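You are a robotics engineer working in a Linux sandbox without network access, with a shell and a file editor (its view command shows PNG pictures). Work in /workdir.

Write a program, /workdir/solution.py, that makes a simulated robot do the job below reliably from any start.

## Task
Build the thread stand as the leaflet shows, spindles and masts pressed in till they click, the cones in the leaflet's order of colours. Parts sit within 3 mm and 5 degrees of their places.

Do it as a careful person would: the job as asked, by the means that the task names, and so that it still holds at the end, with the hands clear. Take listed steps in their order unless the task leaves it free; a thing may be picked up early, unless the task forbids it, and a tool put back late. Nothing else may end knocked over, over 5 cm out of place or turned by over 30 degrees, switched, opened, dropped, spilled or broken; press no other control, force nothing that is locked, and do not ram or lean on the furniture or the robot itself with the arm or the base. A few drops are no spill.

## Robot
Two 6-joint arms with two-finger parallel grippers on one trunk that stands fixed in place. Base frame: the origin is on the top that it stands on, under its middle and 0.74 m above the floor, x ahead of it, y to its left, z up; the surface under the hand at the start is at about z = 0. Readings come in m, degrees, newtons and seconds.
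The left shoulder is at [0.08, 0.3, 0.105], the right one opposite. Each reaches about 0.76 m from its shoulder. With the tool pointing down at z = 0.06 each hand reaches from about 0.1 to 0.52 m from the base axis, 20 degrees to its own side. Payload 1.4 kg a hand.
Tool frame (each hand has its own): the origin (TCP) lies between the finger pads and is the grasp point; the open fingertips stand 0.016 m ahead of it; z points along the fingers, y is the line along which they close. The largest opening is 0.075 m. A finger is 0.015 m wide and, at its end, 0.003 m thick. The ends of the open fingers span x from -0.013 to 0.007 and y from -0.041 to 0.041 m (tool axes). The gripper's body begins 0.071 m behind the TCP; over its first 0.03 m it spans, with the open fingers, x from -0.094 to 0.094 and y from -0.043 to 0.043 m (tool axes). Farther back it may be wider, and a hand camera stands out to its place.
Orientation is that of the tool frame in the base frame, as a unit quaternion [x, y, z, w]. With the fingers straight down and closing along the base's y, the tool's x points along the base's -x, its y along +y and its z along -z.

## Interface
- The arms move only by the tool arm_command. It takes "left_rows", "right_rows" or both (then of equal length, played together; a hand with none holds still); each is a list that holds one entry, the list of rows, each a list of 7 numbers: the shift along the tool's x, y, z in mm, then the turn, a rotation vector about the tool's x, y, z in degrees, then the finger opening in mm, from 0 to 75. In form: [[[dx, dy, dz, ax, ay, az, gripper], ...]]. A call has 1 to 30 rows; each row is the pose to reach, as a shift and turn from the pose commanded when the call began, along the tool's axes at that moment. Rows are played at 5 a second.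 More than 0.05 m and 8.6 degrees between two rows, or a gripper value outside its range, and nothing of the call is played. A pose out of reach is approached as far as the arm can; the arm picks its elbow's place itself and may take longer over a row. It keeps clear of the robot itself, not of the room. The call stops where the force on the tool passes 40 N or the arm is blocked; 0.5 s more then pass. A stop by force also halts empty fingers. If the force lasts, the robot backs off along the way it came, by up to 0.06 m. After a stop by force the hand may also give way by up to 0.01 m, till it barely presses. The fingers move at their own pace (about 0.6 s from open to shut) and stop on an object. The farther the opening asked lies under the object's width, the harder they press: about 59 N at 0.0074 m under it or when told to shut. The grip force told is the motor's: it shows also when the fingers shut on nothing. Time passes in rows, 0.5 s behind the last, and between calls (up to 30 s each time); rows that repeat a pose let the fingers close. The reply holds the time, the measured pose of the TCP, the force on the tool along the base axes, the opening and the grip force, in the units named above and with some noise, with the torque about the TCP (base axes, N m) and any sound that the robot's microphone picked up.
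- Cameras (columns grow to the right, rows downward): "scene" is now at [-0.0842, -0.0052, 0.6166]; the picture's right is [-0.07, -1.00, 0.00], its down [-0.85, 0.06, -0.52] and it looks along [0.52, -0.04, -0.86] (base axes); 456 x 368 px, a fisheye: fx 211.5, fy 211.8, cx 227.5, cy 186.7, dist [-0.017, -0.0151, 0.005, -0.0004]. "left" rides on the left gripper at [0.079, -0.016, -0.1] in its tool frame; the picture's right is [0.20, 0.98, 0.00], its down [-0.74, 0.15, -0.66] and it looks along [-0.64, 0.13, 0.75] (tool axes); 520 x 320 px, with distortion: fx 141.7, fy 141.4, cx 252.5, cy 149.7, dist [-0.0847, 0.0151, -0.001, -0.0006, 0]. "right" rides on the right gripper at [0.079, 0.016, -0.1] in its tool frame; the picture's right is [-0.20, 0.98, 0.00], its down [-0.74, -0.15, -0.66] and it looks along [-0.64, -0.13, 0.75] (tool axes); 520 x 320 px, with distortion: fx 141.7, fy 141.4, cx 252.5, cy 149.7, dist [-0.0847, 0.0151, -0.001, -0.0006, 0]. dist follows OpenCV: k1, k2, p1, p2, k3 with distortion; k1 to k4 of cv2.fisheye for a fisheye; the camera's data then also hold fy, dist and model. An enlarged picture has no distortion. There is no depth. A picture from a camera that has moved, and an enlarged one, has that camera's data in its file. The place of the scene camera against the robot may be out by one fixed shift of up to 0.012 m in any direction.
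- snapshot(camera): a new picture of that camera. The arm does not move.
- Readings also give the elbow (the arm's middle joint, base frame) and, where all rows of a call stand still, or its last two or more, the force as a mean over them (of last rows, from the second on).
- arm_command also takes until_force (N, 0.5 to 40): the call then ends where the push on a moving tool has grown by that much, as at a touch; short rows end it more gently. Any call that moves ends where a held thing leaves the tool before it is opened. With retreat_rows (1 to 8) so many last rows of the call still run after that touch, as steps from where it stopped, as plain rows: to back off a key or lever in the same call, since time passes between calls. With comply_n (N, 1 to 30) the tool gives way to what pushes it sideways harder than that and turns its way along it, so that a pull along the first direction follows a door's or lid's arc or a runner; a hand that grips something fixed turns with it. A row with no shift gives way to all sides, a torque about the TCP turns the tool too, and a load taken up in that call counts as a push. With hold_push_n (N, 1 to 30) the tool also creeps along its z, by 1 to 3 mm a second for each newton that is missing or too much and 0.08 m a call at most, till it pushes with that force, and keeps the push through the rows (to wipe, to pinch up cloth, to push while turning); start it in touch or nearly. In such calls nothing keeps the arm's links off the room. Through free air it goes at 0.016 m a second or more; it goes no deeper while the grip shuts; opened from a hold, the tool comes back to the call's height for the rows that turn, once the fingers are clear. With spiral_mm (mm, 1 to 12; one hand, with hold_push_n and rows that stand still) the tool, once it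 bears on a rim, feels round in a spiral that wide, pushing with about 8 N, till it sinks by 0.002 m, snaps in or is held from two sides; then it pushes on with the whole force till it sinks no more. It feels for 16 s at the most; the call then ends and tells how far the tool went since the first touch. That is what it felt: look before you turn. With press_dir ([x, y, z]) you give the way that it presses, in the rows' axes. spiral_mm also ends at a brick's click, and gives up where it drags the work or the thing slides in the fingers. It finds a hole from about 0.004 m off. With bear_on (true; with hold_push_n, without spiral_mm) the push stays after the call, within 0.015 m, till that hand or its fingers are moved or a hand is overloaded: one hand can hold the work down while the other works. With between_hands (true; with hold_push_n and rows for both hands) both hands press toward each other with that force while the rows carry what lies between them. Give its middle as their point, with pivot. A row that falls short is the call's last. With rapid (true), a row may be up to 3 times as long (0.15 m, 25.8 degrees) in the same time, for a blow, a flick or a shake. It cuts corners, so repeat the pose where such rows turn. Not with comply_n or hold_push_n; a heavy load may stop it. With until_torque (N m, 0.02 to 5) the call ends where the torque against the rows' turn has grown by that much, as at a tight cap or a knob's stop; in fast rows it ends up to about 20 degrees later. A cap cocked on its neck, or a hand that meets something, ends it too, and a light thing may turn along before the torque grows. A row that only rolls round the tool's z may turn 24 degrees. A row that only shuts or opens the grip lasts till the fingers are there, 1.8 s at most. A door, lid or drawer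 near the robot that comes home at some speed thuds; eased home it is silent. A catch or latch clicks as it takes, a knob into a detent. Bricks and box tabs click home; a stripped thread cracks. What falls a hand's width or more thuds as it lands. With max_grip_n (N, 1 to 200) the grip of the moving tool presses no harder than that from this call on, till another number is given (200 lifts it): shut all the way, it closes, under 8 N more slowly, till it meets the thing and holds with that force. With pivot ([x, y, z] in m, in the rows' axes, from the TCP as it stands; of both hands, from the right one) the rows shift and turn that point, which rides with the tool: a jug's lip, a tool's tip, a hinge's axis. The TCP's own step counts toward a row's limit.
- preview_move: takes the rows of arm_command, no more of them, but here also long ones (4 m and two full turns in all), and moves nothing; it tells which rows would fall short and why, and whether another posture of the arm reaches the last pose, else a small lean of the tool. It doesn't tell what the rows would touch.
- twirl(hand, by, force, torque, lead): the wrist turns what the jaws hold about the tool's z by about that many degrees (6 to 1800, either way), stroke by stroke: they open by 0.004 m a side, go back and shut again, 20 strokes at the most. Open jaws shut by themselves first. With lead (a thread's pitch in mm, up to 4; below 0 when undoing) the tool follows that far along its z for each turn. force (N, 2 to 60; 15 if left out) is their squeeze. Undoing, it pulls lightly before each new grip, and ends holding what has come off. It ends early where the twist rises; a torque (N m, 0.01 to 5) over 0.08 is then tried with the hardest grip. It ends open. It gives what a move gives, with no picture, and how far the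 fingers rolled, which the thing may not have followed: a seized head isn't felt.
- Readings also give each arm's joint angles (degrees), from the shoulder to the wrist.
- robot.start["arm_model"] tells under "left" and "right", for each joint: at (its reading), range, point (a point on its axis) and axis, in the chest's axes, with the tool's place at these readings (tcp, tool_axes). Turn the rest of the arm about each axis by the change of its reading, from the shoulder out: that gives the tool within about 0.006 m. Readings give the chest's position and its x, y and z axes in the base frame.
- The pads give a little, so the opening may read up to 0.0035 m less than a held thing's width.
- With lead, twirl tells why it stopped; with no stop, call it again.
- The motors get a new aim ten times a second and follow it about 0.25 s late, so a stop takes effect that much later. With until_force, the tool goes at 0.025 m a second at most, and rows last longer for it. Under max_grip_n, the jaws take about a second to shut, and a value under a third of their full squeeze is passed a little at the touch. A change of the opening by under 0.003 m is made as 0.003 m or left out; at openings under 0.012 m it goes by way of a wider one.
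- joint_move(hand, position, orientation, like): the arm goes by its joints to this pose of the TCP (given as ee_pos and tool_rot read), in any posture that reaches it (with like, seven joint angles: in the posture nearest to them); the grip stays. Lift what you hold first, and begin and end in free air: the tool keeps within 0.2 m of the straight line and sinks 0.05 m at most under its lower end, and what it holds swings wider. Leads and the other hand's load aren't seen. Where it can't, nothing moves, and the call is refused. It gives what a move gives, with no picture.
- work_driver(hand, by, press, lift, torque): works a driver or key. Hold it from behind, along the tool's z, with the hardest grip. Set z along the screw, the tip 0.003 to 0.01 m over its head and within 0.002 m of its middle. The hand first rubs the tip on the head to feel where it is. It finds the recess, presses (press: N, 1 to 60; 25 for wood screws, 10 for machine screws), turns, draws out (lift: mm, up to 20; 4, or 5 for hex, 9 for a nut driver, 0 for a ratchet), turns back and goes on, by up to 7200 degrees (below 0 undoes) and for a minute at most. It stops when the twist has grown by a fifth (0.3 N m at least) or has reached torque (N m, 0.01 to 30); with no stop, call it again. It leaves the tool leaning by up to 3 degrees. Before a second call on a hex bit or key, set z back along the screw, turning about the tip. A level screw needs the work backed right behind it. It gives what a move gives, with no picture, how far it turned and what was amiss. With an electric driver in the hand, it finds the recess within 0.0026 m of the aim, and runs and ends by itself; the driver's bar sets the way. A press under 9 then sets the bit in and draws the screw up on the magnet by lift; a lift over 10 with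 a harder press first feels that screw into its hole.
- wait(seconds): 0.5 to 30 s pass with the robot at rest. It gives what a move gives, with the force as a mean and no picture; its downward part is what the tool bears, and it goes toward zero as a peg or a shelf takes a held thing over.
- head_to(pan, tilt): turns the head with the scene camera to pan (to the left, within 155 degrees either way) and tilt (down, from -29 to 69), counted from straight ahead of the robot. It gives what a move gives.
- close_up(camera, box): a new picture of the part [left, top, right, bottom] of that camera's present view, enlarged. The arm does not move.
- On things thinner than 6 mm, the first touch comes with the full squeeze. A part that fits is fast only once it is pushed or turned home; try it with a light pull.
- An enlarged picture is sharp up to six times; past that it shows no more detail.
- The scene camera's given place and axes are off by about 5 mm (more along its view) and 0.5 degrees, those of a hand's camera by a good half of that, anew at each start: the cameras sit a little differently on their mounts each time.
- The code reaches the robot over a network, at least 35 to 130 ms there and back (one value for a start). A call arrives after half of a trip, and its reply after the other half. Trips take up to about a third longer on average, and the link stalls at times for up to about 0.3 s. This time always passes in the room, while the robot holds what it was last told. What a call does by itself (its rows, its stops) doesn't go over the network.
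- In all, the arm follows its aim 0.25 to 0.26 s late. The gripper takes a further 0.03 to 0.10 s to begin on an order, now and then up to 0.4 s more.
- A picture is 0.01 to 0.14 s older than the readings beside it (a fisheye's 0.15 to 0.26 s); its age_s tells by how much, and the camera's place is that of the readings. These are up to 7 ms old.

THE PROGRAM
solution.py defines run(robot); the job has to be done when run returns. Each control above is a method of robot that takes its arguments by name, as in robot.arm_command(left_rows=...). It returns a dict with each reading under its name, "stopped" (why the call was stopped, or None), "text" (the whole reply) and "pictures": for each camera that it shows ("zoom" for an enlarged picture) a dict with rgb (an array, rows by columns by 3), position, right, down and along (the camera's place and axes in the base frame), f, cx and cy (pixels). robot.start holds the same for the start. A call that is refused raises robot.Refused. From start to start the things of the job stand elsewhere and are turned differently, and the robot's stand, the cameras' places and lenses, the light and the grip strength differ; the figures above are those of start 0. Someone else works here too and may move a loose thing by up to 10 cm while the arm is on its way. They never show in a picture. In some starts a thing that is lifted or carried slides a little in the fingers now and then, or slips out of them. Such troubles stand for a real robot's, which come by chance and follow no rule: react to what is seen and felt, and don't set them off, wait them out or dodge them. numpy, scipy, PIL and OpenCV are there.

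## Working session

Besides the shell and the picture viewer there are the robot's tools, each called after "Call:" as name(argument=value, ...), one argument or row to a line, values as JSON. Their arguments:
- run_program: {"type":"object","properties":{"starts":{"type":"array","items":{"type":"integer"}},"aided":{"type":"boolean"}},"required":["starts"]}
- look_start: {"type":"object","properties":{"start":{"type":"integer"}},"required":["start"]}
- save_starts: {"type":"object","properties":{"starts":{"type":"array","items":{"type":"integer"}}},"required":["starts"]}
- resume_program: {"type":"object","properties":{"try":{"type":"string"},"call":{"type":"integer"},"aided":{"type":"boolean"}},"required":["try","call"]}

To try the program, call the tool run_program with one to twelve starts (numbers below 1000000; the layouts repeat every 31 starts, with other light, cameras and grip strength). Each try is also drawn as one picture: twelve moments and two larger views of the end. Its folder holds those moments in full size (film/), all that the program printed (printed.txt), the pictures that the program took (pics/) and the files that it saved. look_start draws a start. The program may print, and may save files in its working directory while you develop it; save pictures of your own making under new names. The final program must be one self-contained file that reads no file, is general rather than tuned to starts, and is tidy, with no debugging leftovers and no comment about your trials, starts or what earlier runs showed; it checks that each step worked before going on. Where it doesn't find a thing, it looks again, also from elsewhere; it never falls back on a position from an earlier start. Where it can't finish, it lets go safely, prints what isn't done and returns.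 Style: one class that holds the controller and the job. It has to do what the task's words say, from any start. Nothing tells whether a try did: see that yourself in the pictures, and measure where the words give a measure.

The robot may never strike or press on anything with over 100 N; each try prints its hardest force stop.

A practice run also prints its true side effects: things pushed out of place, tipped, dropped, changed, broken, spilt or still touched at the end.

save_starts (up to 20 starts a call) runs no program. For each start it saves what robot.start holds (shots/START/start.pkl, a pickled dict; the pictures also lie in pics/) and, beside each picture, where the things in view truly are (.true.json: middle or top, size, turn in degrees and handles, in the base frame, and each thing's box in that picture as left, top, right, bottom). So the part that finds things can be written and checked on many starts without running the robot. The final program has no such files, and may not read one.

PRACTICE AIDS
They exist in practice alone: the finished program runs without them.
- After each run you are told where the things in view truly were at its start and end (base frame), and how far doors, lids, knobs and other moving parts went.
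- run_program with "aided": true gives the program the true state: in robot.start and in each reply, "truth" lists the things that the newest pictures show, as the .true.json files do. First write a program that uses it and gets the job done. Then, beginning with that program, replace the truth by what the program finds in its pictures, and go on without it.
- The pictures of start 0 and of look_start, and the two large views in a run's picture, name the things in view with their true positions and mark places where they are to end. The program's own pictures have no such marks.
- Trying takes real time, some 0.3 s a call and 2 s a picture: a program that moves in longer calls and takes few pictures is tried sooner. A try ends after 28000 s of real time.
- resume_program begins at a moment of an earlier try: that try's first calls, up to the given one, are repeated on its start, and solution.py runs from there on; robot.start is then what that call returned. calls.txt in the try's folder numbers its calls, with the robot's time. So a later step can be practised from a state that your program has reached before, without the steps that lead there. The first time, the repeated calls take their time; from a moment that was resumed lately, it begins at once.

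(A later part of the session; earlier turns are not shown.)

Call:
run_program(
  starts=[155,158,161,164,165,166,168,169,171,172,173,174],
  aided=true,
)

```text
start 155: the program ran to its end; ended at 1519 s after 1114 calls; force stops 0; side effects: none; picture: runs/022_start155/film.png
truly, at the start (base frame, m): stand base middle [0.362, -0.108, 0.018], turned -90.0 degrees; cone holder middle [0.479, 0.061, 0.031], turned 14.0 degrees; machine cone middle [0.205, 0.073, 0.054], turned 69.0 degrees; cone holder middle [0.483, -0.034, 0.031], turned 0.0 degrees; machine cone middle [0.354, 0.225, 0.054], turned 32.0 degrees; cone holder middle [0.177, -0.208, 0.028], turned -135.0 degrees; machine cone middle [0.208, 0.205, 0.054], turned 154.0 degrees; cone holder middle [0.496, -0.106, 0.031], turned 115.0 degrees; machine cone middle [0.338, 0.127, 0.054], turned 150.0 degrees; cone holder middle [0.468, -0.217, 0.031], turned -156.0 degrees; machine cone middle [0.461, 0.208, 0.054], turned 71.0 degrees; guide bar middle [0.285, -0.067, 0.017], turned -90.0 degrees; spindle middle [0.248, -0.358, 0.071], turned 0.0 degrees; spindle middle [0.29, -0.358, 0.071], turned 0.0 degrees; spindle middle [0.332, -0.358, 0.071], turned 0.0 degrees; mast middle [0.458, -0.358, 0.104], turned 0.0 degrees
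truly, at the end (base frame, m): stand base middle [0.362, -0.108, 0.018], turned -90.0 degrees; cone holder middle [0.371, -0.224, 0.055], turned 4.0 degrees; machine cone middle [0.37, 0.008, 0.082], turned -52.0 degrees; cone holder middle [0.371, 0.008, 0.055], turned 14.0 degrees; machine cone middle [0.372, -0.049, 0.082], turned -19.0 degrees; cone holder middle [0.371, -0.165, 0.055], turned -107.0 degrees; machine cone middle [0.37, -0.107, 0.082], turned 134.0 degrees; cone holder middle [0.371, -0.108, 0.055], turned 145.0 degrees; machine cone middle [0.371, -0.166, 0.082], turned 160.0 degrees; cone holder middle [0.372, -0.05, 0.055], turned -124.0 degrees; machine cone middle [0.37, -0.223, 0.082], turned 72.0 degrees; guide bar middle [0.372, -0.107, 0.17], turned -90.0 degrees; mast middle [0.371, 0.047, 0.098], turned 51.0 degrees; mast middle [0.372, -0.263, 0.098], turned 43.0 degrees; pink banded cone middle [0.065, 0.605, 0.048], turned 0.0 degrees; orange banded cone middle [0.065, 0.527, 0.048], turned 70.0 degrees
the stand is built

start 158: the program ran to its end; ended at 1775 s after 1448 calls; force stops 0; side effects: none; picture: runs/022_start158/film.png
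truly, at the start (base frame, m): stand base middle [0.358, -0.1, 0.018], turned -90.0 degrees; cone holder middle [0.483, 0.105, 0.031], turned 113.0 degrees; machine cone middle [0.314, 0.125, 0.054], turned -115.0 degrees; cone holder middle [0.174, 0.003, 0.029], turned -173.0 degrees; machine cone middle [0.269, 0.212, 0.054], turned -101.0 degrees; cone holder middle [0.47, -0.137, 0.031], turned -33.0 degrees; machine cone middle [0.118, 0.137, 0.019], turned -89.0 degrees; cone holder middle [0.478, -0.271, 0.031], turned 148.0 degrees; machine cone middle [0.476, 0.233, 0.054], turned 152.0 degrees; cone holder middle [0.452, -0.436, 0.031], turned -176.0 degrees; machine cone middle [0.341, 0.194, 0.054], turned -165.0 degrees; guide bar middle [0.262, -0.101, 0.024], turned -86.0 degrees; spindle middle [0.244, -0.35, 0.071], turned 0.0 degrees; spindle middle [0.286, -0.35, 0.071], turned 0.0 degrees; spindle middle [0.328, -0.35, 0.071], turned 0.0 degrees; spindle middle [0.37, -0.35, 0.071], turned 0.0 degrees
truly, at the end (base frame, m): stand base middle [0.359, -0.1, 0.018], turned -90.0 degrees; cone holder middle [0.368, 0.017, 0.055], turned 70.0 degrees; machine cone middle [0.367, 0.017, 0.082], turned -155.0 degrees; cone holder middle [0.369, -0.158, 0.055], turned -165.0 degrees; machine cone middle [0.368, -0.042, 0.082], turned 88.0 degrees; cone holder middle [0.368, -0.042, 0.055], turned -22.0 degrees; machine cone middle [0.368, -0.1, 0.082], turned 38.0 degrees; cone holder middle [0.368, -0.1, 0.055], turned -131.0 degrees; machine cone middle [0.369, -0.159, 0.082], turned 93.0 degrees; cone holder middle [0.368, -0.216, 0.055], turned -85.0 degrees; machine cone middle [0.368, -0.216, 0.082], turned -166.0 degrees; guide bar middle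 [0.262, -0.101, 0.024], turned -86.0 degrees; mast middle [0.367, 0.054, 0.098], turned 60.0 degrees; mast middle [0.475, -0.371, 0.099], turned 105.0 degrees; pink banded cone middle [0.065, 0.605, 0.048], turned 0.0 degrees; orange banded cone middle [0.065, 0.527, 0.048], turned 70.0 degrees
not done: mast 2, the guide bar

start 161: the program ran to its end; ended at 1225 s after 1007 calls; force stops 0; side effects: none; picture: runs/022_start161/film.png
truly, at the start (base frame, m): stand base middle [0.358, -0.1, 0.018], turned -90.0 degrees; cone holder middle [0.483, 0.213, 0.031], turned -133.0 degrees; machine cone middle [0.494, 0.088, 0.054], turned -1.0 degrees; cone holder middle [0.461, -0.037, 0.031], turned 141.0 degrees; machine cone middle [0.255, 0.33, 0.019], turned 2.0 degrees; cone holder middle [0.467, -0.175, 0.031], turned 47.0 degrees; machine cone middle [0.295, 0.159, 0.054], turned 76.0 degrees; cone holder middle [0.574, -0.41, 0.031], turned 121.0 degrees; machine cone middle [0.113, 0.088, 0.019], turned 101.0 degrees; cone holder middle [0.479, -0.271, 0.031], turned 85.0 degrees; machine cone middle [0.41, 0.149, 0.054], turned 11.0 degrees; guide bar middle [0.185, -0.121, 0.012], turned -76.0 degrees; spindle middle [0.244, -0.35, 0.071], turned 0.0 degrees; spindle middle [0.286, -0.35, 0.071], turned 0.0 degrees; spindle middle [0.328, -0.35, 0.071], turned 0.0 degrees; spindle middle [0.37, -0.35, 0.071], turned 0.0 degrees
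truly, at the end (base frame, m): stand base middle [0.359, -0.1, 0.018], turned -90.0 degrees; cone holder middle [0.368, -0.216, 0.055], turned 166.0 degrees; machine cone middle [0.369, 0.016, 0.082], turned -41.0 degrees; cone holder middle [0.369, -0.042, 0.055], turned 158.0 degrees; machine cone middle [0.368, -0.042, 0.082], turned 152.0 degrees; cone holder middle [0.369, 0.016, 0.055], turned 65.0 degrees; machine cone middle [0.369, -0.101, 0.082], turned 76.0 degrees; cone holder middle [0.368, -0.158, 0.055], turned -179.0 degrees; machine cone middle [0.368, -0.158, 0.082], turned 107.0 degrees; cone holder middle [0.368, -0.1, 0.055], turned 163.0 degrees; machine cone middle [0.369, -0.217, 0.082], turned 0.0 degrees; guide bar middle [0.37, -0.1, 0.17], turned -90.0 degrees; mast middle [0.369, 0.055, 0.099], turned 39.0 degrees; mast middle [0.369, -0.255, 0.098], turned 51.0 degrees; pink banded cone middle [0.065, 0.605, 0.048], turned 0.0 degrees; orange banded cone middle [0.065, 0.527, 0.048], turned 70.0 degrees
the stand is built

start 164: the program ran to its end; ended at 1538 s after 1276 calls; force stops 0; side effects: none; picture: runs/022_start164/film.png
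truly, at the start (base frame, m): stand base middle [0.351, -0.117, 0.018], turned -88.0 degrees; cone holder middle [0.447, 0.029, 0.031], turned 148.0 degrees; machine cone middle [0.432, 0.215, 0.054], turned 32.0 degrees; cone holder middle [0.47, -0.04, 0.031], turned 2.0 degrees; machine cone middle [0.181, 0.083, 0.054], turned 135.0 degrees; cone holder middle [0.473, -0.113, 0.031], turned 2.0 degrees; machine cone middle [0.445, 0.127, 0.054], turned -82.0 degrees; cone holder middle [0.476, -0.186, 0.031], turned 2.0 degrees; machine cone middle [0.21, 0.299, 0.019], turned -179.0 degrees; cone holder middle [0.587, -0.407, 0.031], turned -110.0 degrees; machine cone middle [0.356, 0.195, 0.054], turned -158.0 degrees; guide bar middle [0.248, -0.148, 0.024], turned -92.0 degrees; spindle middle [0.246, -0.372, 0.071], turned 2.0 degrees; spindle middle [0.288, -0.37, 0.071], turned 2.0 degrees; spindle middle [0.33, -0.368, 0.071], turned 2.0 degrees; spindle middle [0.372, -0.367, 0.071], turned 2.0 degrees
truly, at the end (base frame, m): stand base middle [0.351, -0.117, 0.018], turned -88.0 degrees; cone holder middle [0.447, 0.029, 0.031], turned 148.0 degrees; machine cone middle [0.432, 0.215, 0.054], turned 32.0 degrees; cone holder middle [0.47, -0.04, 0.031], turned 2.0 degrees; machine cone middle [0.181, 0.083, 0.054], turned 135.0 degrees; cone holder middle [0.473, -0.113, 0.031], turned 2.0 degrees; machine cone middle [0.445, 0.127, 0.054], turned -82.0 degrees; cone holder middle [0.476, -0.186, 0.031], turned 2.0 degrees; machine cone middle [0.21, 0.299, 0.019], turned -179.0 degrees; cone holder middle [0.587, -0.407, 0.031], turned -110.0 degrees; machine cone middle [0.356, 0.195, 0.054], turned -158.0 degrees; guide bar middle [0.248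, -0.148, 0.024], turned -92.0 degrees; spindle middle [0.356, -0.001, 0.065], turned 62.0 degrees; spindle middle [0.359, -0.059, 0.065], turned 62.0 degrees; spindle middle [0.361, -0.117, 0.065], turned 63.0 degrees; spindle middle [0.363, -0.175, 0.065], turned 55.0 degrees
not done: spindle 5, holder 1, holder 2, holder 3, holder 4, holder 5, cone 1, cone 2, cone 3, cone 4, cone 5, mast 1, mast 2, the guide bar

start 165: the program ran to its end; ended at 1070 s after 952 calls; force stops 0; side effects: none; picture: runs/022_start165/film.png
truly, at the start (base frame, m): stand base middle [0.358, -0.1, 0.018], turned -90.0 degrees; cone holder middle [0.48, 0.046, 0.031], turned 0.0 degrees; machine cone middle [0.128, 0.161, 0.019], turned 90.0 degrees; cone holder middle [0.47, -0.216, 0.031], turned 34.0 degrees; machine cone middle [0.423, 0.222, 0.054], turned -117.0 degrees; cone holder middle [0.478, -0.066, 0.031], turned -17.0 degrees; machine cone middle [0.226, 0.132, 0.054], turned 166.0 degrees; cone holder middle [0.445, -0.416, 0.031], turned 179.0 degrees; machine cone middle [0.335, 0.135, 0.054], turned 150.0 degrees; cone holder middle [0.57, -0.373, 0.031], turned 95.0 degrees; machine cone middle [0.501, 0.166, 0.054], turned -113.0 degrees; guide bar middle [0.245, -0.1, 0.024], turned -90.0 degrees; spindle middle [0.244, -0.349, 0.071], turned 0.0 degrees; spindle middle [0.286, -0.349, 0.071], turned 0.0 degrees; spindle middle [0.323, -0.354, 0.07], turned 15.0 degrees; spindle middle [0.37, -0.349, 0.071], turned 0.0 degrees
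truly, at the end (base frame, m): stand base middle [0.358, -0.1, 0.018], turned -90.0 degrees; cone holder middle [0.368, -0.041, 0.055], turned -59.0 degrees; machine cone middle [0.367, 0.016, 0.082], turned -162.0 degrees; cone holder middle [0.368, -0.1, 0.055], turned 83.0 degrees; machine cone middle [0.368, -0.041, 0.082], turned 173.0 degrees; cone holder middle [0.367, 0.016, 0.055], turned -7.0 degrees; machine cone middle [0.368, -0.099, 0.082], turned 166.0 degrees; cone holder middle [0.369, -0.158, 0.055], turned -63.0 degrees; machine cone middle [0.368, -0.158, 0.082], turned 160.0 degrees; cone holder middle [0.368, -0.217, 0.055], turned 86.0 degrees; machine cone middle [0.369, -0.217, 0.082], turned -103.0 degrees; guide bar middle [0.368, -0.101, 0.17], turned -90.0 degrees; mast middle [0.368, 0.055, 0.098], turned 70.0 degrees; mast middle [0.368, -0.256, 0.098], turned 33.0 degrees; pink banded cone middle [0.065, 0.605, 0.048], turned 0.0 degrees; orange banded cone middle [0.065, 0.527, 0.048], turned 70.0 degrees
the stand is built

start 166: the program ran to its end; ended at 937 s after 829 calls; force stops 0; side effects: none; picture: runs/022_start166/film.png
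truly, at the start (base frame, m): stand base middle [0.339, 0.1, 0.018], turned -87.0 degrees; cone holder middle [0.454, 0.251, 0.031], turned 3.0 degrees; machine cone middle [0.385, 0.337, 0.054], turned 3.0 degrees; cone holder middle [0.464, 0.192, 0.031], turned -167.0 degrees; machine cone middle [0.319, 0.334, 0.054], turned -73.0 degrees; cone holder middle [0.442, 0.046, 0.031], turned 82.0 degrees; cone holder middle [0.446, -0.026, 0.031], turned 130.0 degrees; machine cone middle [0.46, 0.393, 0.054], turned 57.0 degrees; cone holder middle [0.551, -0.217, 0.031], turned -101.0 degrees; machine cone middle [0.34, 0.442, 0.054], turned 172.0 degrees; guide bar middle [0.161, 0.088, 0.017], turned -118.0 degrees; spindle middle [0.278, -0.153, 0.071], turned 3.0 degrees; spindle middle [0.32, -0.151, 0.071], turned 3.0 degrees; spindle middle [0.362, -0.15, 0.071], turned 3.0 degrees; spindle middle [0.404, -0.148, 0.071], turned 3.0 degrees; mast middle [0.446, -0.146, 0.104], turned 3.0 degrees
truly, at the end (base frame, m): stand base middle [0.339, 0.1, 0.018], turned -87.0 degrees; cone holder middle [0.348, 0.101, 0.055], turned -65.0 degrees; machine cone middle [0.342, 0.216, 0.082], turned -46.0 degrees; cone holder middle [0.343, 0.216, 0.055], turned 155.0 degrees; machine cone middle [0.345, 0.159, 0.082], turned -141.0 degrees; cone holder middle [0.346, 0.159, 0.055], turned 64.0 degrees; machine cone middle [0.347, 0.101, 0.082], turned 132.0 degrees; cone holder middle [0.352, 0.043, 0.055], turned -170.0 degrees; machine cone middle [0.351, 0.044, 0.082], turned -11.0 degrees; cone holder middle [0.353, -0.016, 0.055], turned -22.0 degrees; machine cone middle [0.354, -0.016, 0.082], turned 84.0 degrees; guide bar middle [0.348, 0.101,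 0.17], turned -87.0 degrees; mast middle [0.341, 0.255, 0.098], turned 13.0 degrees; mast middle [0.356, -0.055, 0.098], turned 72.0 degrees; orange banded cone middle [0.065, 0.727, 0.048], turned 70.0 degrees; pink banded cone middle [0.065, 0.805, 0.048], turned 0.0 degrees
the stand is built

start 168: the program ran to its end; ended at 1469 s after 1229 calls; force stops 0; side effects: none; picture: runs/022_start168/film.png
truly, at the start (base frame, m): stand base middle [0.351, -0.106, 0.018], turned -89.0 degrees; cone holder middle [0.471, 0.041, 0.031], turned 1.0 degrees; machine cone middle [0.351, 0.312, 0.019], turned -163.0 degrees; cone holder middle [0.279, 0.143, 0.031], turned 99.0 degrees; machine cone middle [0.233, 0.214, 0.054], turned 125.0 degrees; cone holder middle [0.491, -0.03, 0.031], turned 6.0 degrees; machine cone middle [0.185, 0.067, 0.054], turned 75.0 degrees; cone holder middle [0.462, -0.113, 0.031], turned 93.0 degrees; machine cone middle [0.475, 0.176, 0.054], turned 152.0 degrees; cone holder middle [0.386, -0.432, 0.031], turned 114.0 degrees; machine cone middle [0.347, 0.116, 0.054], turned 66.0 degrees; guide bar middle [0.237, -0.108, 0.024], turned -89.0 degrees; spindle middle [0.239, -0.358, 0.071], turned 1.0 degrees; spindle middle [0.281, -0.357, 0.071], turned 1.0 degrees; spindle middle [0.323, -0.357, 0.071], turned 1.0 degrees; spindle middle [0.365, -0.356, 0.071], turned 1.0 degrees
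truly, at the end (base frame, m): stand base middle [0.351, -0.106, 0.018], turned -89.0 degrees; cone holder middle [0.359, 0.01, 0.055], turned -57.0 degrees; machine cone middle [0.359, 0.011, 0.082], turned -52.0 degrees; cone holder middle [0.361, -0.223, 0.055], turned 46.0 degrees; machine cone middle [0.361, -0.049, 0.082], turned 125.0 degrees; cone holder middle [0.36, -0.048, 0.055], turned 36.0 degrees; machine cone middle [0.36, -0.105, 0.082], turned 65.0 degrees; cone holder middle [0.36, -0.106, 0.055], turned 123.0 degrees; machine cone middle [0.362, -0.165, 0.082], turned 154.0 degrees; cone holder middle [0.362, -0.165, 0.055], turned -136.0 degrees; machine cone middle [0.361, -0.223, 0.082], turned 86.0 degrees; guide bar middle [0.312, -0.131, 0.036], turned -90.0 degrees; mast middle [0.361, -0.262, 0.098], turned -58.0 degrees; mast middle [0.359, 0.049, 0.098], turned 52.0 degrees; pink banded cone middle [0.065, 0.605, 0.048], turned 0.0 degrees; orange banded cone middle [0.065, 0.527, 0.048], turned 70.0 degrees
not done: the guide bar

start 169: the program ran to its end; ended at 1186 s after 937 calls; force stops 0; side effects: none; picture: runs/022_start169/film.png
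truly, at the start (base frame, m): stand base middle [0.339, -0.106, 0.018], turned -88.0 degrees; cone holder middle [0.481, 0.166, 0.031], turned 155.0 degrees; machine cone middle [0.47, -0.104, 0.054], turned -69.0 degrees; cone holder middle [0.26, 0.212, 0.031], turned 2.0 degrees; machine cone middle [0.084, 0.102, 0.019], turned 91.0 degrees; cone holder middle [0.44, 0.048, 0.031], turned -177.0 degrees; machine cone middle [0.191, 0.228, 0.054], turned -91.0 degrees; cone holder middle [0.508, -0.435, 0.031], turned -109.0 degrees; machine cone middle [0.274, 0.123, 0.054], turned 46.0 degrees; cone holder middle [0.401, -0.424, 0.031], turned 175.0 degrees; machine cone middle [0.34, 0.313, 0.019], turned 167.0 degrees; guide bar middle [0.223, -0.122, 0.024], turned -90.0 degrees; spindle middle [0.232, -0.359, 0.071], turned 2.0 degrees; spindle middle [0.274, -0.358, 0.071], turned 2.0 degrees; spindle middle [0.316, -0.357, 0.071], turned 2.0 degrees; spindle middle [0.358, -0.356, 0.071], turned 2.0 degrees
truly, at the end (base frame, m): stand base middle [0.339, -0.106, 0.018], turned -88.0 degrees; cone holder middle [0.351, -0.222, 0.055], turned 159.0 degrees; machine cone middle [0.344, 0.01, 0.082], turned -47.0 degrees; cone holder middle [0.345, 0.01, 0.055], turned -77.0 degrees; machine cone middle [0.346, -0.047, 0.082], turned -10.0 degrees; cone holder middle [0.347, -0.047, 0.055], turned 144.0 degrees; machine cone middle [0.35, -0.107, 0.082], turned -114.0 degrees; cone holder middle [0.351, -0.164, 0.055], turned -48.0 degrees; machine cone middle [0.351, -0.165, 0.082], turned 48.0 degrees; cone holder middle [0.349, -0.106, 0.055], turned -54.0 degrees; machine cone middle [0.351, -0.221, 0.082], turned 65.0 degrees; guide bar middle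 [0.348, -0.109, 0.17], turned -88.0 degrees; mast middle [0.344, 0.048, 0.098], turned 54.0 degrees; mast middle [0.353, -0.262, 0.098], turned 51.0 degrees; pink banded cone middle [0.065, 0.605, 0.048], turned 0.0 degrees; orange banded cone middle [0.065, 0.527, 0.048], turned 70.0 degrees
the stand is built

start 171: the program ran to its end; ended at 1175 s after 937 calls; force stops 0; side effects: none; picture: runs/022_start171/film.png
truly, at the start (base frame, m): stand base middle [0.344, -0.114, 0.018], turned -91.0 degrees; cone holder middle [0.433, 0.249, 0.029], turned 111.0 degrees; machine cone middle [0.189, 0.202, 0.054], turned -110.0 degrees; cone holder middle [0.466, -0.042, 0.031], turned -1.0 degrees; machine cone middle [0.342, 0.303, 0.019], turned 178.0 degrees; cone holder middle [0.465, -0.115, 0.031], turned -1.0 degrees; machine cone middle [0.109, 0.105, 0.019], turned -104.0 degrees; cone holder middle [0.458, -0.232, 0.031], turned 167.0 degrees; machine cone middle [0.321, 0.132, 0.054], turned 140.0 degrees; cone holder middle [0.556, -0.375, 0.031], turned 33.0 degrees; machine cone middle [0.471, 0.138, 0.054], turned -84.0 degrees; guide bar middle [0.23, -0.113, 0.024], turned -91.0 degrees; spindle middle [0.227, -0.363, 0.071], turned -1.0 degrees; spindle middle [0.269, -0.364, 0.071], turned -1.0 degrees; spindle middle [0.311, -0.364, 0.071], turned -1.0 degrees; mast middle [0.437, -0.365, 0.104], turned -1.0 degrees
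truly, at the end (base frame, m): stand base middle [0.343, -0.114, 0.018], turned -91.0 degrees; cone holder middle [0.353, -0.172, 0.055], turned -14.0 degrees; machine cone middle [0.353, 0.001, 0.082], turned -110.0 degrees; cone holder middle [0.354, 0.002, 0.055], turned 14.0 degrees; machine cone middle [0.355, -0.057, 0.082], turned 0.0 degrees; cone holder middle [0.354, -0.057, 0.055], turned 30.0 degrees; machine cone middle [0.353, -0.114, 0.082], turned 61.0 degrees; cone holder middle [0.354, -0.114, 0.055], turned -143.0 degrees; machine cone middle [0.354, -0.172, 0.082], turned 130.0 degrees; cone holder middle [0.352, -0.23, 0.055], turned 34.0 degrees; machine cone middle [0.352, -0.23, 0.082], turned -64.0 degrees; guide bar middle [0.353, -0.116, 0.17], turned -90.0 degrees; mast middle [0.352, -0.27, 0.098], turned 50.0 degrees; mast middle [0.354, 0.04, 0.098], turned 50.0 degrees; pink banded cone middle [0.065, 0.605, 0.048], turned 0.0 degrees; orange banded cone middle [0.065, 0.527, 0.048], turned 70.0 degrees
the stand is built

start 172: the program ran to its end; ended at 1275 s after 1005 calls; force stops 0; side effects: none; picture: runs/022_start172/film.png
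truly, at the start (base frame, m): stand base middle [0.358, -0.1, 0.018], turned -90.0 degrees; cone holder middle [0.328, 0.117, 0.031], turned -83.0 degrees; machine cone middle [0.462, 0.139, 0.054], turned 162.0 degrees; cone holder middle [0.449, -0.022, 0.031], turned -92.0 degrees; machine cone middle [0.282, 0.228, 0.054], turned -12.0 degrees; cone holder middle [0.476, 0.057, 0.031], turned -90.0 degrees; machine cone middle [0.113, 0.093, 0.019], turned 97.0 degrees; cone holder middle [0.48, -0.173, 0.031], turned 0.0 degrees; machine cone middle [0.47, 0.242, 0.054], turned 10.0 degrees; cone holder middle [0.302, -0.445, 0.031], turned -33.0 degrees; machine cone middle [0.385, 0.238, 0.054], turned 5.0 degrees; guide bar middle [0.2, -0.125, 0.017], turned 74.0 degrees; spindle middle [0.244, -0.35, 0.071], turned 0.0 degrees; spindle middle [0.286, -0.35, 0.071], turned 0.0 degrees; spindle middle [0.328, -0.35, 0.071], turned 0.0 degrees; mast middle [0.454, -0.35, 0.104], turned 0.0 degrees
truly, at the end (base frame, m): stand base middle [0.358, -0.1, 0.018], turned -90.0 degrees; cone holder middle [0.367, 0.017, 0.055], turned -132.0 degrees; machine cone middle [0.367, 0.017, 0.082], turned 122.0 degrees; cone holder middle [0.367, -0.216, 0.055], turned -40.0 degrees; machine cone middle [0.368, -0.042, 0.082], turned -91.0 degrees; cone holder middle [0.368, -0.042, 0.055], turned -120.0 degrees; machine cone middle [0.367, -0.099, 0.082], turned 134.0 degrees; cone holder middle [0.368, -0.157, 0.055], turned 30.0 degrees; machine cone middle [0.368, -0.158, 0.082], turned -126.0 degrees; cone holder middle [0.367, -0.1, 0.055], turned 57.0 degrees; machine cone middle [0.367, -0.216, 0.082], turned -15.0 degrees; guide bar middle [0.368,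 -0.1, 0.17], turned 90.0 degrees; mast middle [0.368, 0.055, 0.098], turned 50.0 degrees; mast middle [0.368, -0.255, 0.098], turned 50.0 degrees; pink banded cone middle [0.065, 0.605, 0.048], turned 0.0 degrees; orange banded cone middle [0.065, 0.527, 0.048], turned 70.0 degrees
the stand is built

start 173: the program ran to its end; ended at 1560 s after 1289 calls; force stops 0; side effects: none; picture: runs/022_start173/film.png
truly, at the start (base frame, m): stand base middle [0.358, -0.1, 0.018], turned -90.0 degrees; cone holder middle [0.448, 0.139, 0.031], turned 154.0 degrees; machine cone middle [0.529, 0.148, 0.054], turned -177.0 degrees; cone holder middle [0.48, -0.027, 0.031], turned 0.0 degrees; machine cone middle [0.119, 0.161, 0.019], turned 83.0 degrees; cone holder middle [0.48, -0.1, 0.031], turned 0.0 degrees; machine cone middle [0.45, 0.056, 0.054], turned 90.0 degrees; cone holder middle [0.498, -0.418, 0.031], turned 10.0 degrees; machine cone middle [0.351, 0.226, 0.054], turned 174.0 degrees; cone holder middle [0.478, -0.188, 0.031], turned -147.0 degrees; machine cone middle [0.12, 0.115, 0.019], turned -78.0 degrees; guide bar middle [0.245, -0.1, 0.024], turned -90.0 degrees; spindle middle [0.244, -0.35, 0.071], turned 0.0 degrees; spindle middle [0.286, -0.35, 0.071], turned 0.0 degrees; spindle middle [0.328, -0.35, 0.071], turned 0.0 degrees; spindle middle [0.37, -0.35, 0.071], turned 0.0 degrees
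truly, at the end (base frame, m): stand base middle [0.358, -0.1, 0.018], turned -90.0 degrees; cone holder middle [0.368, 0.016, 0.055], turned 78.0 degrees; machine cone middle [0.369, 0.017, 0.082], turned 133.0 degrees; cone holder middle [0.367, -0.042, 0.055], turned 7.0 degrees; machine cone middle [0.368, -0.042, 0.082], turned -145.0 degrees; cone holder middle [0.367, -0.216, 0.055], turned 13.0 degrees; machine cone middle [0.367, -0.1, 0.082], turned 70.0 degrees; cone holder middle [0.368, -0.158, 0.055], turned 90.0 degrees; machine cone middle [0.368, -0.158, 0.082], turned 164.0 degrees; cone holder middle [0.367, -0.1, 0.055], turned -108.0 degrees; machine cone middle [0.368, -0.216, 0.082], turned -83.0 degrees; guide bar middle [0.367, -0.1, 0.17], turned -90.0 degrees; mast middle [0.368, -0.255, 0.098], turned -127.0 degrees; mast middle [0.368, 0.055, 0.098], turned 60.0 degrees; pink banded cone middle [0.065, 0.605, 0.048], turned 0.0 degrees; orange banded cone middle [0.065, 0.527, 0.048], turned 70.0 degrees
the stand is built

start 174: the program ran to its end; ended at 1265 s after 1064 calls; force stops 0; side effects: none; picture: runs/022_start174/film.png
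truly, at the start (base frame, m): stand base middle [0.352, -0.138, 0.018], turned -92.0 degrees; cone holder middle [0.477, 0.004, 0.031], turned -2.0 degrees; machine cone middle [0.414, 0.095, 0.054], turned -2.0 degrees; cone holder middle [0.481, 0.079, 0.031], turned 135.0 degrees; machine cone middle [0.273, 0.105, 0.054], turned -100.0 degrees; cone holder middle [0.48, -0.077, 0.031], turned -34.0 degrees; machine cone middle [0.469, 0.166, 0.054], turned -89.0 degrees; cone holder middle [0.448, -0.165, 0.031], turned -88.0 degrees; machine cone middle [0.198, 0.096, 0.054], turned -9.0 degrees; cone holder middle [0.449, -0.293, 0.031], turned -164.0 degrees; machine cone middle [0.158, 0.258, 0.019], turned -154.0 degrees; guide bar middle [0.192, -0.155, 0.012], turned -86.0 degrees; spindle middle [0.231, -0.385, 0.071], turned -2.0 degrees; spindle middle [0.273, -0.386, 0.071], turned -2.0 degrees; spindle middle [0.315, -0.387, 0.071], turned -2.0 degrees; mast middle [0.438, -0.384, 0.104], turned -1.0 degrees
truly, at the end (base frame, m): stand base middle [0.352, -0.138, 0.018], turned -92.0 degrees; cone holder middle [0.365, -0.022, 0.055], turned -53.0 degrees; machine cone middle [0.365, -0.022, 0.082], turned -43.0 degrees; cone holder middle [0.359, -0.254, 0.055], turned 91.0 degrees; machine cone middle [0.363, -0.082, 0.082], turned -91.0 degrees; cone holder middle [0.363, -0.08, 0.055], turned -6.0 degrees; machine cone middle [0.362, -0.138, 0.082], turned -81.0 degrees; cone holder middle [0.361, -0.138, 0.055], turned -20.0 degrees; machine cone middle [0.361, -0.197, 0.082], turned -9.0 degrees; cone holder middle [0.36, -0.197, 0.055], turned -95.0 degrees; machine cone middle [0.359, -0.254, 0.082], turned 121.0 degrees; guide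 bar middle [0.192, -0.155, 0.012], turned -86.0 degrees; mast middle [0.366, 0.016, 0.098], turned 58.0 degrees; mast middle [0.456, -0.391, 0.111], turned -2.0 degrees; pink banded cone middle [0.065, 0.555, 0.048], turned 0.0 degrees; orange banded cone middle [0.065, 0.477, 0.048], turned 70.0 degrees
not done: mast 2, the guide bar
```

```bash
cd /workdir && for s in 155 158 161 164 165 166 168 169 171 172 173 174; do echo "== $s"; grep -E "PRINT" runs/022_start$s/log.txt | cut -c1-170; done
```

```text
== 155
 284 PRINT trying again: a holder is not where it was
 519 PRINT FORCED DROP cone p[270. 34. 172.] hd -64 tilt 26
 520 PRINT trying again: the held thing left the tool (forced)
 764 PRINT FORCED DROP mast p[ 408. -286. 192.] hd 34 tilt 23
 765 PRINT trying again: the held thing left the tool (forced)
 858 PRINT trying again: a mast lies otherwise than thought
 966 PRINT FORCED DROP bar p[284. -98. 65.] hd 27 tilt 8
 967 PRINT trying again: the held thing left the tool (forced)
 996 PRINT trying again: the fingers did not close on the bar
1032 PRINT trying again: the fingers did not close on the bar
1113 PRINT the stand is built
== 158
 498 PRINT FORCED DROP cone p[308. 158. 197.] hd 69 tilt 42
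 499 PRINT trying again: the held thing left the tool (forced)
 614 PRINT trying again: the left arm stopped: out of reach
 629 PRINT trying again: the left arm stopped: out of reach
 646 PRINT trying again: the right arm stopped: out of reach
 677 PRINT trying again: the left arm stopped: out of reach
 946 PRINT FORCED DROP mast p[ 467. -330. 197.] hd 6 tilt 25
 947 PRINT trying again: the held thing left the tool (forced)
1027 PRINT trying again: the right arm stopped: stopped in row 2 (right hand): the arm was blocked; the commanded pose is now the measured one
1056 PRINT trying again: the right arm stopped: stopped in row 2 (right hand): the arm was blocked; the commanded pose is now the measured one
1206 PRINT looking again: there is no way to take a mast
1323 PRINT looking again: there is no way to take a mast
1440 PRINT looking again: there is no way to take a mast
1447 PRINT not done: mast 2, the guide bar
== 161
 265 PRINT FORCED DROP spindle p[ 378. -270. 140.] hd 28 tilt 45
 266 PRINT trying again: the held thing left the tool (forced)
 600 PRINT FORCED DROP cone p[287. 140. 117.] hd 59 tilt 26
 601 PRINT trying again: the held thing left the tool (forced)
1006 PRINT the stand is built
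== 164
  82 PRINT FORCED DROP spindle p[ 252. -375. 140.] hd -57 tilt 20
  83 PRINT trying again: the held thing left the tool (forced)
 315 PRINT trying again: a spindle is not where it was
 370 PRINT trying again: the fingers did not close on the spindle
 437 PRINT trying again: the fingers did not close on the spindle
 494 PRINT trying again: the fingers did not close on the spindle
 652 PRINT looking again: there is no way to take a spindle
 701 PRINT trying again: a spindle lies otherwise than thought
 724 PRINT trying again: the fingers did not close on the spindle
 882 PRINT looking again: there is no way to take a spindle
 935 PRINT trying again: the fingers did not close on the spindle
 987 PRINT trying again: a spindle lies otherwise than thought
1010 PRINT trying again: the fingers did not close on the spindle
1066 PRINT trying again: the fingers did not close on the spindle
1122 PRINT trying again: a spindle is not where it was
1264 PRINT looking again: there is no way to take a spindle
1275 PRINT not done: spindle 5, holder 1, holder 2, holder 3, holder 4, holder 5, cone 1, cone 2, cone 3, cone 4, cone 5, mast 1, mast 2, the guide bar
== 165
 299 PRINT FORCED DROP spindle p[ 393. -348. 136.] hd -10 tilt 50
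 300 PRINT trying again: the held thing left the tool (forced)
 451 PRINT FORCED DROP holder p[ 464. -219. 72.] hd 29 tilt 14
 452 PRINT trying again: the held thing left the tool (forced)
 905 PRINT FORCED DROP bar p[243. -38. 69.] hd -92 tilt 40
 906 PRINT trying again: the held thing left the tool (forced)
 951 PRINT the stand is built
== 166
 156 PRINT FORCED DROP spindle p[ 324. -161. 124.] hd 2 tilt 25
 157 PRINT trying again: the held thing left the tool (forced)
 581 PRINT FORCED DROP cone p[205. 348. 120.] hd 61 tilt 21
 582 PRINT trying again: the held thing left the tool (forced)
 828 PRINT the stand is built
== 168
 163 PRINT FORCED DROP spindle p[ 330. -343. 169.] hd 7 tilt 15
 164 PRINT trying again: the held thing left the tool (forced)
 424 PRINT FORCED DROP holder p[269. 147. 74.] hd -30 tilt 25
 425 PRINT trying again: the held thing left the tool (forced)
 755 PRINT FORCED DROP mast p[ 445. -357. 218.] hd 1 tilt 26
 756 PRINT trying again: the held thing left the tool (forced)
 958 PRINT trying again: a mast is not where it was
1086 PRINT FORCED DROP bar p[307. -71. 197.] hd -83 tilt 43
1087 PRINT trying again: the held thing left the tool (forced)
1133 PRINT looking again: there is no way to take a bar
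1175 PRINT looking again: there is no way to take a bar
1217 PRINT looking again: there is no way to take a bar
1228 PRINT not done: the guide bar
== 169
 737 PRINT trying again: the left arm stopped: stopped in row 7 (left hand): the held thing left the tool; the commanded pose is now the measured one
 936 PRINT the stand is built
== 171
  75 PRINT FORCED DROP spindle p[ 218. -356. 141.] hd -71 tilt 15
  76 PRINT trying again: the held thing left the tool (forced)
 329 PRINT trying again: a holder is not where it was
 770 PRINT FORCED DROP mast p[ 427. -357. 196.] hd -1 tilt 26
 771 PRINT trying again: the held thing left the tool (forced)
 886 PRINT FORCED DROP bar p[223. -46. 65.] hd -89 tilt 35
 887 PRINT trying again: the held thing left the tool (forced)
 936 PRINT the stand is built
== 172
 266 PRINT FORCED DROP spindle p[ 378. -342. 139.] hd 1 tilt 15
 267 PRINT trying again: the held thing left the tool (forced)
 625 PRINT FORCED DROP cone p[492. 159. 145.] hd -23 tilt 48
 626 PRINT trying again: the held thing left the tool (forced)
1004 PRINT the stand is built
== 173
 353 PRINT FORCED DROP spindle p[ 378. -312. 161.] hd 11 tilt 15
 354 PRINT trying again: the held thing left the tool (forced)
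 560 PRINT FORCED DROP holder p[ 480. -101. 76.] hd 51 tilt 15
 561 PRINT trying again: the held thing left the tool (forced)
 864 PRINT trying again: the right arm stopped: stopped in row 5 (right hand): the held thing left the tool; the commanded pose is now the measured one
 999 PRINT FORCED DROP mast p[ 478. -255. 215.] hd 11 tilt 30
1000 PRINT trying again: the held thing left the tool (forced)
1288 PRINT the stand is built
== 174
 206 PRINT FORCED DROP spindle p[ 375. -395. 137.] hd 9 tilt 19
 207 PRINT trying again: the held thing left the tool (forced)
 765 PRINT FORCED DROP mast p[ 503. -398. 196.] hd -11 tilt 30
 766 PRINT trying again: the held thing left the tool (forced)
 865 PRINT looking again: there is no way to take a mast
 961 PRINT looking again: there is no way to take a mast
1056 PRINT looking again: there is no way to take a mast
1063 PRINT not done: mast 2, the guide bar
```

```bash
cd /workdir && cat show.sh; sh show.sh 022 174 760 1064 "hover|travel|  reg|insp" 170 | head -70
```

```text
# show.sh RUN START FROM TO [grep-v pattern]
awk -v a=$3 -v b=$4 '$1+0>=a && $1+0<=b' runs/$1_start$2/log.txt | grep -Ev "${5:-zzzz}" | sed 's/\. / /g; s/\.\]/]/g; s/  */ /g' | cut -c1-${6:-135}
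 760 glide [ 497 -397.4 164.7] err [-0.2 -1.1 1.1] F [-0.2 -0.5 0.3] w 35.8
 761 glide [ 502.4 -398.5 154.9] err [-0.6 -0.1 0.1] F [-0.7 -0.4 0.9] w 35.8
 761 settle 0 [ 0.6 0.1 -0.1]
 762 fingers 9.8
 763 glide [ 501 -398 152.8] err [ 0.8 -0.7 0.4] F [-0.2 -0.9 0 ] w 9.8
 764 glide [ 501 -398 192.8] err [ 3.3 -0.8 3.1] F [-2.9 0.9 -2.4] w 9.8
 765 fit rack d [ -0.8 1.2 -10.1] [ 0.1 -0.1 -0 ] m 0.71 s 0.67 dr [0 0 0] nv 1 c [ 374.5 -393.5 22.9] lean 0.1 
 765 hangs False
 765 PRINT FORCED DROP mast p[ 503 -398 196] hd -11 tilt 30
 766 PRINT trying again: the held thing left the tool (forced)
 767 fingers 34.8
 772 fit rack d [0 0 0] [0 0 0] m 0.65 s 1.00 dr [0 0 0] nv 1 c [ 375.4 -394.7 21 ] lean 0.0 
 773 fit mast d [ 0.1 -0.4 0.1] [ 0.1 -2.5 -0 ] m 0.32 s 0.77 dr [0 0 0] nv 1 c [ 455.8 -397.4 104 ] lean 2.5 TE none
 774 fit mast d [-0 -0.5 0.1] [ 2.2 -1.7 -0 ] m 0.27 s 0.81 dr [0 0 0] nv 1 c [ 498.8 -401.7 104 ] lean 2.8 TE none
 775 fit mast d [-0.5 0.6 -0 ] [ 0.4 -2.9 0 ] m 0.30 s 0.81 dr [0 0 0] nv 1 c [ 371.8 -299.8 103.9] lean 3.0 TE none
 865 PRINT looking again: there is no way to take a mast
 868 fit rack d [0 0 0] [0 0 0] m 0.65 s 1.00 dr [0 0 0] nv 1 c [ 375.4 -394.7 21 ] lean 0.0 
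 869 fit mast d [-0.2 -0.6 0 ] [ 0.3 -0.5 -0 ] m 0.28 s 0.80 dr [0 0 0] nv 1 c [ 458.5 -398 104 ] lean 0.6 TE none
 870 fit mast d [-0.1 0.2 0.5] [ 4.2 -4.8 0 ] m 0.29 s 0.80 dr [0 0 0] nv 1 c [ 494.2 -403.9 104 ] lean 6.4 TE none
 871 fit mast d [ 0.3 -0.1 0.2] [ 2.9 -2.8 0 ] m 0.33 s 0.81 dr [0 0 0] nv 1 c [ 372.8 -304.1 104 ] lean 4.0 TE none
 961 PRINT looking again: there is no way to take a mast
 964 fit rack d [0 0 0] [0 0 0] m 0.65 s 1.00 dr [0 0 0] nv 1 c [ 375.4 -394.7 21 ] lean 0.0 
 965 fit mast d [ 0.2 -1.1 0.1] [-0.2 -0.2 0 ] m 0.31 s 0.82 dr [0 0 0] nv 1 c [ 459.3 -397.6 104.1] lean 0.3 TE none
 966 fit mast d [-0.3 -0 0.2] [ 4.2 -1.8 0 ] m 0.27 s 0.77 dr [0 0 0] nv 1 c [ 498.5 -404.2 104 ] lean 4.6 TE none
 967 fit mast d [-0.5 -0.3 0.1] [ 2.4 -1.2 -0 ] m 0.28 s 0.81 dr [0 0 0] nv 1 c [ 374.3 -303.5 104 ] lean 2.6 TE none
1056 PRINT looking again: there is no way to take a mast
1059 fit rack d [0 0 0] [0 0 0] m 0.65 s 1.00 dr [0 0 0] nv 1 c [ 375.4 -394.7 21 ] lean 0.0 
1060 fit mast d [-0.1 -0.8 0.1] [ 0.5 -0.1 -0 ] m 0.32 s 0.82 dr [0 0 0] nv 1 c [ 459.2 -398.5 104.1] lean 0.6 TE none
1061 fit mast d [-0.2 0 0.2] [ 4.2 -1.8 -0 ] m 0.29 s 0.78 dr [0 0 0] nv 1 c [ 498.4 -404 104 ] lean 4.6 TE none
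1062 fit mast d [0.1 0.1 0.2] [ 2.9 -2.9 -0 ] m 0.34 s 0.81 dr [0 0 0] nv 1 c [ 372.5 -304 104 ] lean 4.1 TE none
1063 PRINT not done: mast 2, the guide bar
1064 END holder [ 0 116 25] 0 | cone [ 0 116 52] 0 | holder [ 2 -116 25] 0 | cone [ 0 56 52] 0 | holder [ 0 58 25] 0 | cone [ 1 0 52] 0 | holder [ 0 0 25] 0 | cone [ 2 -5
```

```bash
cd /workdir && sh show.sh 022 158 940 1210 "hover|  reg|insp|resync" 190 | head -90
```

```text
 940 glide [ 502.3 -362.1 154.8] err [-0.7 1.7 -1.6] F [-2.4 0.6 -0.8] w 35.6
 941 settle 1 [-1.3 -0.2 0.9]
 942 fingers 9.4
 943 glide [ 502.7 -361.2 153.9] err [0.5 0.6 0 ] F [ 1.1 -0.8 0.5] w 9.4
 944 glide [ 502.7 -361.2 193.9] err [ 1.5 -0.1 3 ] F [-3.7 0.8 -2.8] w 9.4
 945 fit rack d [-0.1 1.6 -8.9] [-0.3 0.8 -0.5] m 0.70 s 0.69 dr [0 0 0] nv 1 c [ 376.3 -358.6 24.1] lean 0.9 
 945 hangs False
 946 PRINT FORCED DROP mast p[ 467 -330 197] hd 6 tilt 25
 947 PRINT trying again: the held thing left the tool (forced)
 948 fingers 35.6
 950 travel right p[ 8 -667 289] hd -98 tilt 33 err [0.5 0.7 1 ] 0.1s
 953 fit rack d [-0.7 0 0 ] [0 0 0] m 0.64 s 1.00 dr [0 0 0] nv 1 c [ 375.5 -360.3 21 ] lean 0.0 
 954 fit mast d [-0.5 -0.2 0.1] [2.5 2.1 0 ] m 0.18 s 0.81 dr [0 0 0] nv 1 c [ 462 -364.4 104 ] lean 3.3 
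 955 fit mast d [ 0 -0.8 0.1] [ 1 0.3 -0 ] m 0.19 s 0.83 dr [0 0 0] nv 1 c [ 501.9 -363 104.1] lean 1.0 
 956 fit mast d [-0.8 -0.4 0.2] [-2.8 3.1 -0 ] m 0.26 s 0.81 dr [0 0 0] nv 1 c [ 378.8 -262 104 ] lean 4.2 
 987 glimpse None mast [ 467.6 -229.6 11.5] lean 90 match 0.34 seen 0.00 9s
 987 glimpse None mast [ 466.9 -222.4 11.5] lean 90 match 0.34 seen 0.00 9s
 988 travel right p[ 465 -261 240] hd 48 tilt 34 err [-0.2 -2.4 -0.1] 0.1s
 991 rested [ 467.4 -229.5 11.5] lean 90 m 0.34 
 991 fit mast d [-2.3 0.2 -0 ] [-0.1 -0 -0.5] m 0.68 s 0.48 dr [-0.1 -1 -0.4] nv 2 c [ 465.8 -229.2 11.4] lean 90.1 
 991 fit mast d [-0.2 0.2 0 ] [-0 -0 0.1] m 0.60 s 0.49 dr [-0.3 0.3 0.3] nv 2 c [ 465.7 -229 11.4] lean 89.9 
 991 found mast [ 465.5 -228.8 11.6] lean 90 10s
 992 travel right p[ 8 -667 289] hd -98 tilt 33 err [ 1.8 1.1 -1.1] 0.1s
 992 === mast steel -> mast 2 10s cost 11.3 right [ 465 -229 12] lean 90 grip 70/86 | take 3.4 p[ 465 -230 27] hd 90 tilt 20 open 35 | put 4.5 p[ 360 -271 100] hd 20 tilt 70
 993 travel right p[ 465 -256 98] hd 90 tilt 20 err [ 0.7 -2 0.5] 0.1s
 996 rested [ 465.6 -228.5 11.5] lean 90 m 0.31 
 996 fit mast d [-0.3 0 -0.1] [-0 -0 0.3] m 0.62 s 0.72 dr [ 2.3 -1.7 0.9] nv 2 c [ 465.8 -228.5 11.4] lean 90.0 
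 996 fit mast d [ 0.1 0.3 -0.1] [-0 0 -0.1] m 0.62 s 0.72 dr [2.2 0.5 0.6] nv 2 c [ 465.8 -232.2 11.3] lean 89.9 
 997 glide [ 467.6 -252.7 80 ] err [-1 -0.2 -0.1] F [-3.2 -0.2 -0.6] w 35.6
 998 glide [ 467.6 -237.4 37.7] err [-0.6 -0.6 0.7] F [-2.5 -0.6 1.2] w 35.6
 998 settle 0 [ 0.6 0.6 -0.7]
 999 glide [ 467.6 -233.6 23.1] err [-0.6 -0.6 1.2] F [-0.3 -1.5 1.5] w 35.6
1000 fingers 9.7
1001 glide [ 467.2 -234.1 63.5] err [-1 0.4 -2.4] F [ 0.4 -1 -2.1] w 9.7
1003 travel right p[ 364 -270 134] hd 20 tilt 70 err [ 0.3 -0.6 4.7] 0.5s
1006 fit mast d [ 1.3 -0 0.4] [-0.1 0.1 0 ] m 0.61 s 0.62 dr [ 0.1 0.3 -0.2] nv 2 c [ 376.8 -266.3 137.4] lean 1.0 
1007 AIM mast 2
1010 fit mast d [-0.2 0.1 0.2] [ 0.1 0 -0.1] m 0.60 s 0.61 dr [ 0 0.1 -0 ] nv 2 c [ 376.8 -266.1 137.4] lean 1.0 
1011 glide [ 362 -269.7 122.3] err [1 0.5 2.3] F [ 0.9 -1.6 0.4] w 9.7
1017 settle 6 [-0.3 -0.1 -1.2]
1020 fit mast d [-0.1 -0 0.1] [-0 0.3 -0 ] m 0.59 s 0.62 dr [-0.1 -0.1 0 ] nv 2 c [ 374.4 -264.9 122.7] lean 1.1 
1021 dip [0.9 0.6 8.7] -> [-1.1 1.1 -3.1]
1022 glide [ 362 -269.8 105.4] err [2.5 0.8 2.8] F [-0.4 1.2 1 ] w 9.7
1023 press [-5.2 -0.4 0.2] F [4.3 0.1 2.1] w 9.7
1024 press [-5.7 -0.3 -3.9] F [-1.7 1.7 9 ] w 9.7
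1025 press [-5.4 0.3 -6.2] F [-2.8 -0.2 14.4] w 9.7
1026 TEXT ['stopped in row 2 (right hand): the arm was blocked; the commanded pose is now the measured one'] w 0.0637 0.0097
1027 press [-0.6 0.1 31.9] F [-0.4 0.2 -2.7] w 9.7
1027 glide [ 363.5 -268.8 135.1] err [-4 -1.5 -4.1] F [-0.4 0.2 -2.7] w 9.7
1027 PRINT trying again: the right arm stopped: stopped in row 2 (right hand): the arm was blocked; the commanded pose is now the measured one
1028 press [-3.3 0.3 59.1] F [ 0.1 0.4 -2.3] w 9.7
1030 press [ 3 0.5 38.5] F [ 0.3 -0.1 0.9] w 9.7
1030 travel right p[ 362 -270 133] hd 20 tilt 70 err [1.7 0.5 4.3] 0.4s
1033 fit mast d [-2.6 -1.1 0.3] [-0.8 1.6 0 ] m 0.61 s 0.62 dr [-0.1 -0.5 0.1] nv 2 c [ 376.4 -265.1 136.8] lean 1.0 
1034 AIM mast 2
1037 fit mast d [-0.1 0.1 -0 ] [ 0.1 0.1 -0 ] m 0.60 s 0.63 dr [-0 -0 -0] nv 2 c [ 376.4 -265.7 136.8] lean 1.1 
1038 press [ 4.2 0.3 28.2] F [0.7 0.2 0.7] w 9.7
1038 glide [ 362 -269.9 121.4] err [3 0.3 5.3] F [0.7 0.2 0.7] w 9.7
1039 press [ 4.2 0.2 28.1] F [-1 -0.5 -1.3] w 9.7
1040 press [ 4 -1.1 27.1] F [ 1.2 -1.4 -0.1] w 9.7
1041 press [ 3.4 0.1 27.1] F [0.4 0.5 0 ] w 9.7
1042 press [ 2.2 -0.2 25.3] F [ 0.8 -0.1 -0.2] w 9.7
1043 press [ 2.2 -0 25.3] F [-0.5 0.1 -0.2] w 9.7
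1044 press [ 2.2 -0.6 25.3] F [ 0.7 0.7 -1.1] w 9.7
1045 press [ 2 0.3 25.3] F [ 0.4 -0.2 -0.5] w 9.7
1046 press [ 0.9 -0.8 23.7] F [-0.4 0 -0.5] w 9.7
1046 settle 8 [ 0.2 0.7 -0.8]
1049 fit mast d [ 0.4 0.2 -0.1] [ 0.1 0.2 -0.1] m 0.60 s 0.65 dr [-0 0.3 -0.1] nv 2 c [ 375.1 -265.9 121.6] lean 0.9 
1050 press [-0.4 -0.3 11.9] F [-0.5 0.2 -0.7] w 9.7
1050 dip [ 1.3 -0.4 7.5] -> [-0.4 -0.3 -4.1]
1051 press [ 2.5 -0.6 10.2] F [1.5 1 0.8] w 9.7
1051 glide [ 361.7 -270 104.8] err [ 2.5 -0.6 4.2] F [1.5 1 0.8] w 9.7
1052 press [-7.4 -1.1 -1.2] F [-0.6 -0.9 3.1] w 9.7
1053 press [-4.6 -0.4 -4.3] F [-2.9 0 11.5] w 9.7
1054 press [-4.2 0.5 -6.7] F [-1.9 -0.1 14.4] w 9.7
1055 TEXT ['stopped in row 2 (right hand): the arm was blocked; the commanded pose is now the measured one'] w 0.0637 0.0097
1056 press [ 0.3 0.1 30.2] F [ 0.5 0.2 -2.9] w 9.7
1056 glide [ 364.2 -268.6 134.5] err [-4.1 -2 -5.8] F [ 0.5 0.2 -2.9] w 9.7
1056 PRINT trying again: the right arm stopped: stopped in row 2 (right hand): the arm was blocked; the commanded pose is now the measured one
1057 press [-3.5 0.7 54.3] F [ 0 0.9 -3.1] w 9.7
1059 press [127 -94.8 44.9] F [-1 0.7 -0.5] w 9.7
1059 travel right p[ 490 -369 141] hd 40 tilt 72 err [0.1 0.3 2.8] 0.0s
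1062 fit mast d [-2 -2.2 -0 ] [-1.3 1.1 -0.1] m 0.61 s 0.68 dr [ 0.2 0 -0.4] nv 2 c [ 501.3 -360.6 143.1] lean 1.5 
1063 AIM a free place
1066 fit mast d [-0.3 0 0.3] [0.1 0.1 0.1] m 0.60 s 0.68 dr [ 0.1 -0 -0.2] nv 2 c [ 501.5 -360.7 143.1] lean 1.5 
1067 press [128.7 -96.3 33.9] F [ 0.4 -0.3 1.3] w 9.7
1067 glide [ 490.5 -368.7 129.1] err [ 1.7 -1 2.9] F [ 0.4 -0.3 1.3] w 9.7
1068 press [128.2 -95.9 33.5] F [ 0.5 -0.2 0.7] w 9.7
1069 press [128.2 -95.9 33.4] F [ 0.5 -0.4 -0.5] w 9.7
1070 press [127.3 -95 33.3] F [-0.3 0.1 -0.3] w 9.7
```

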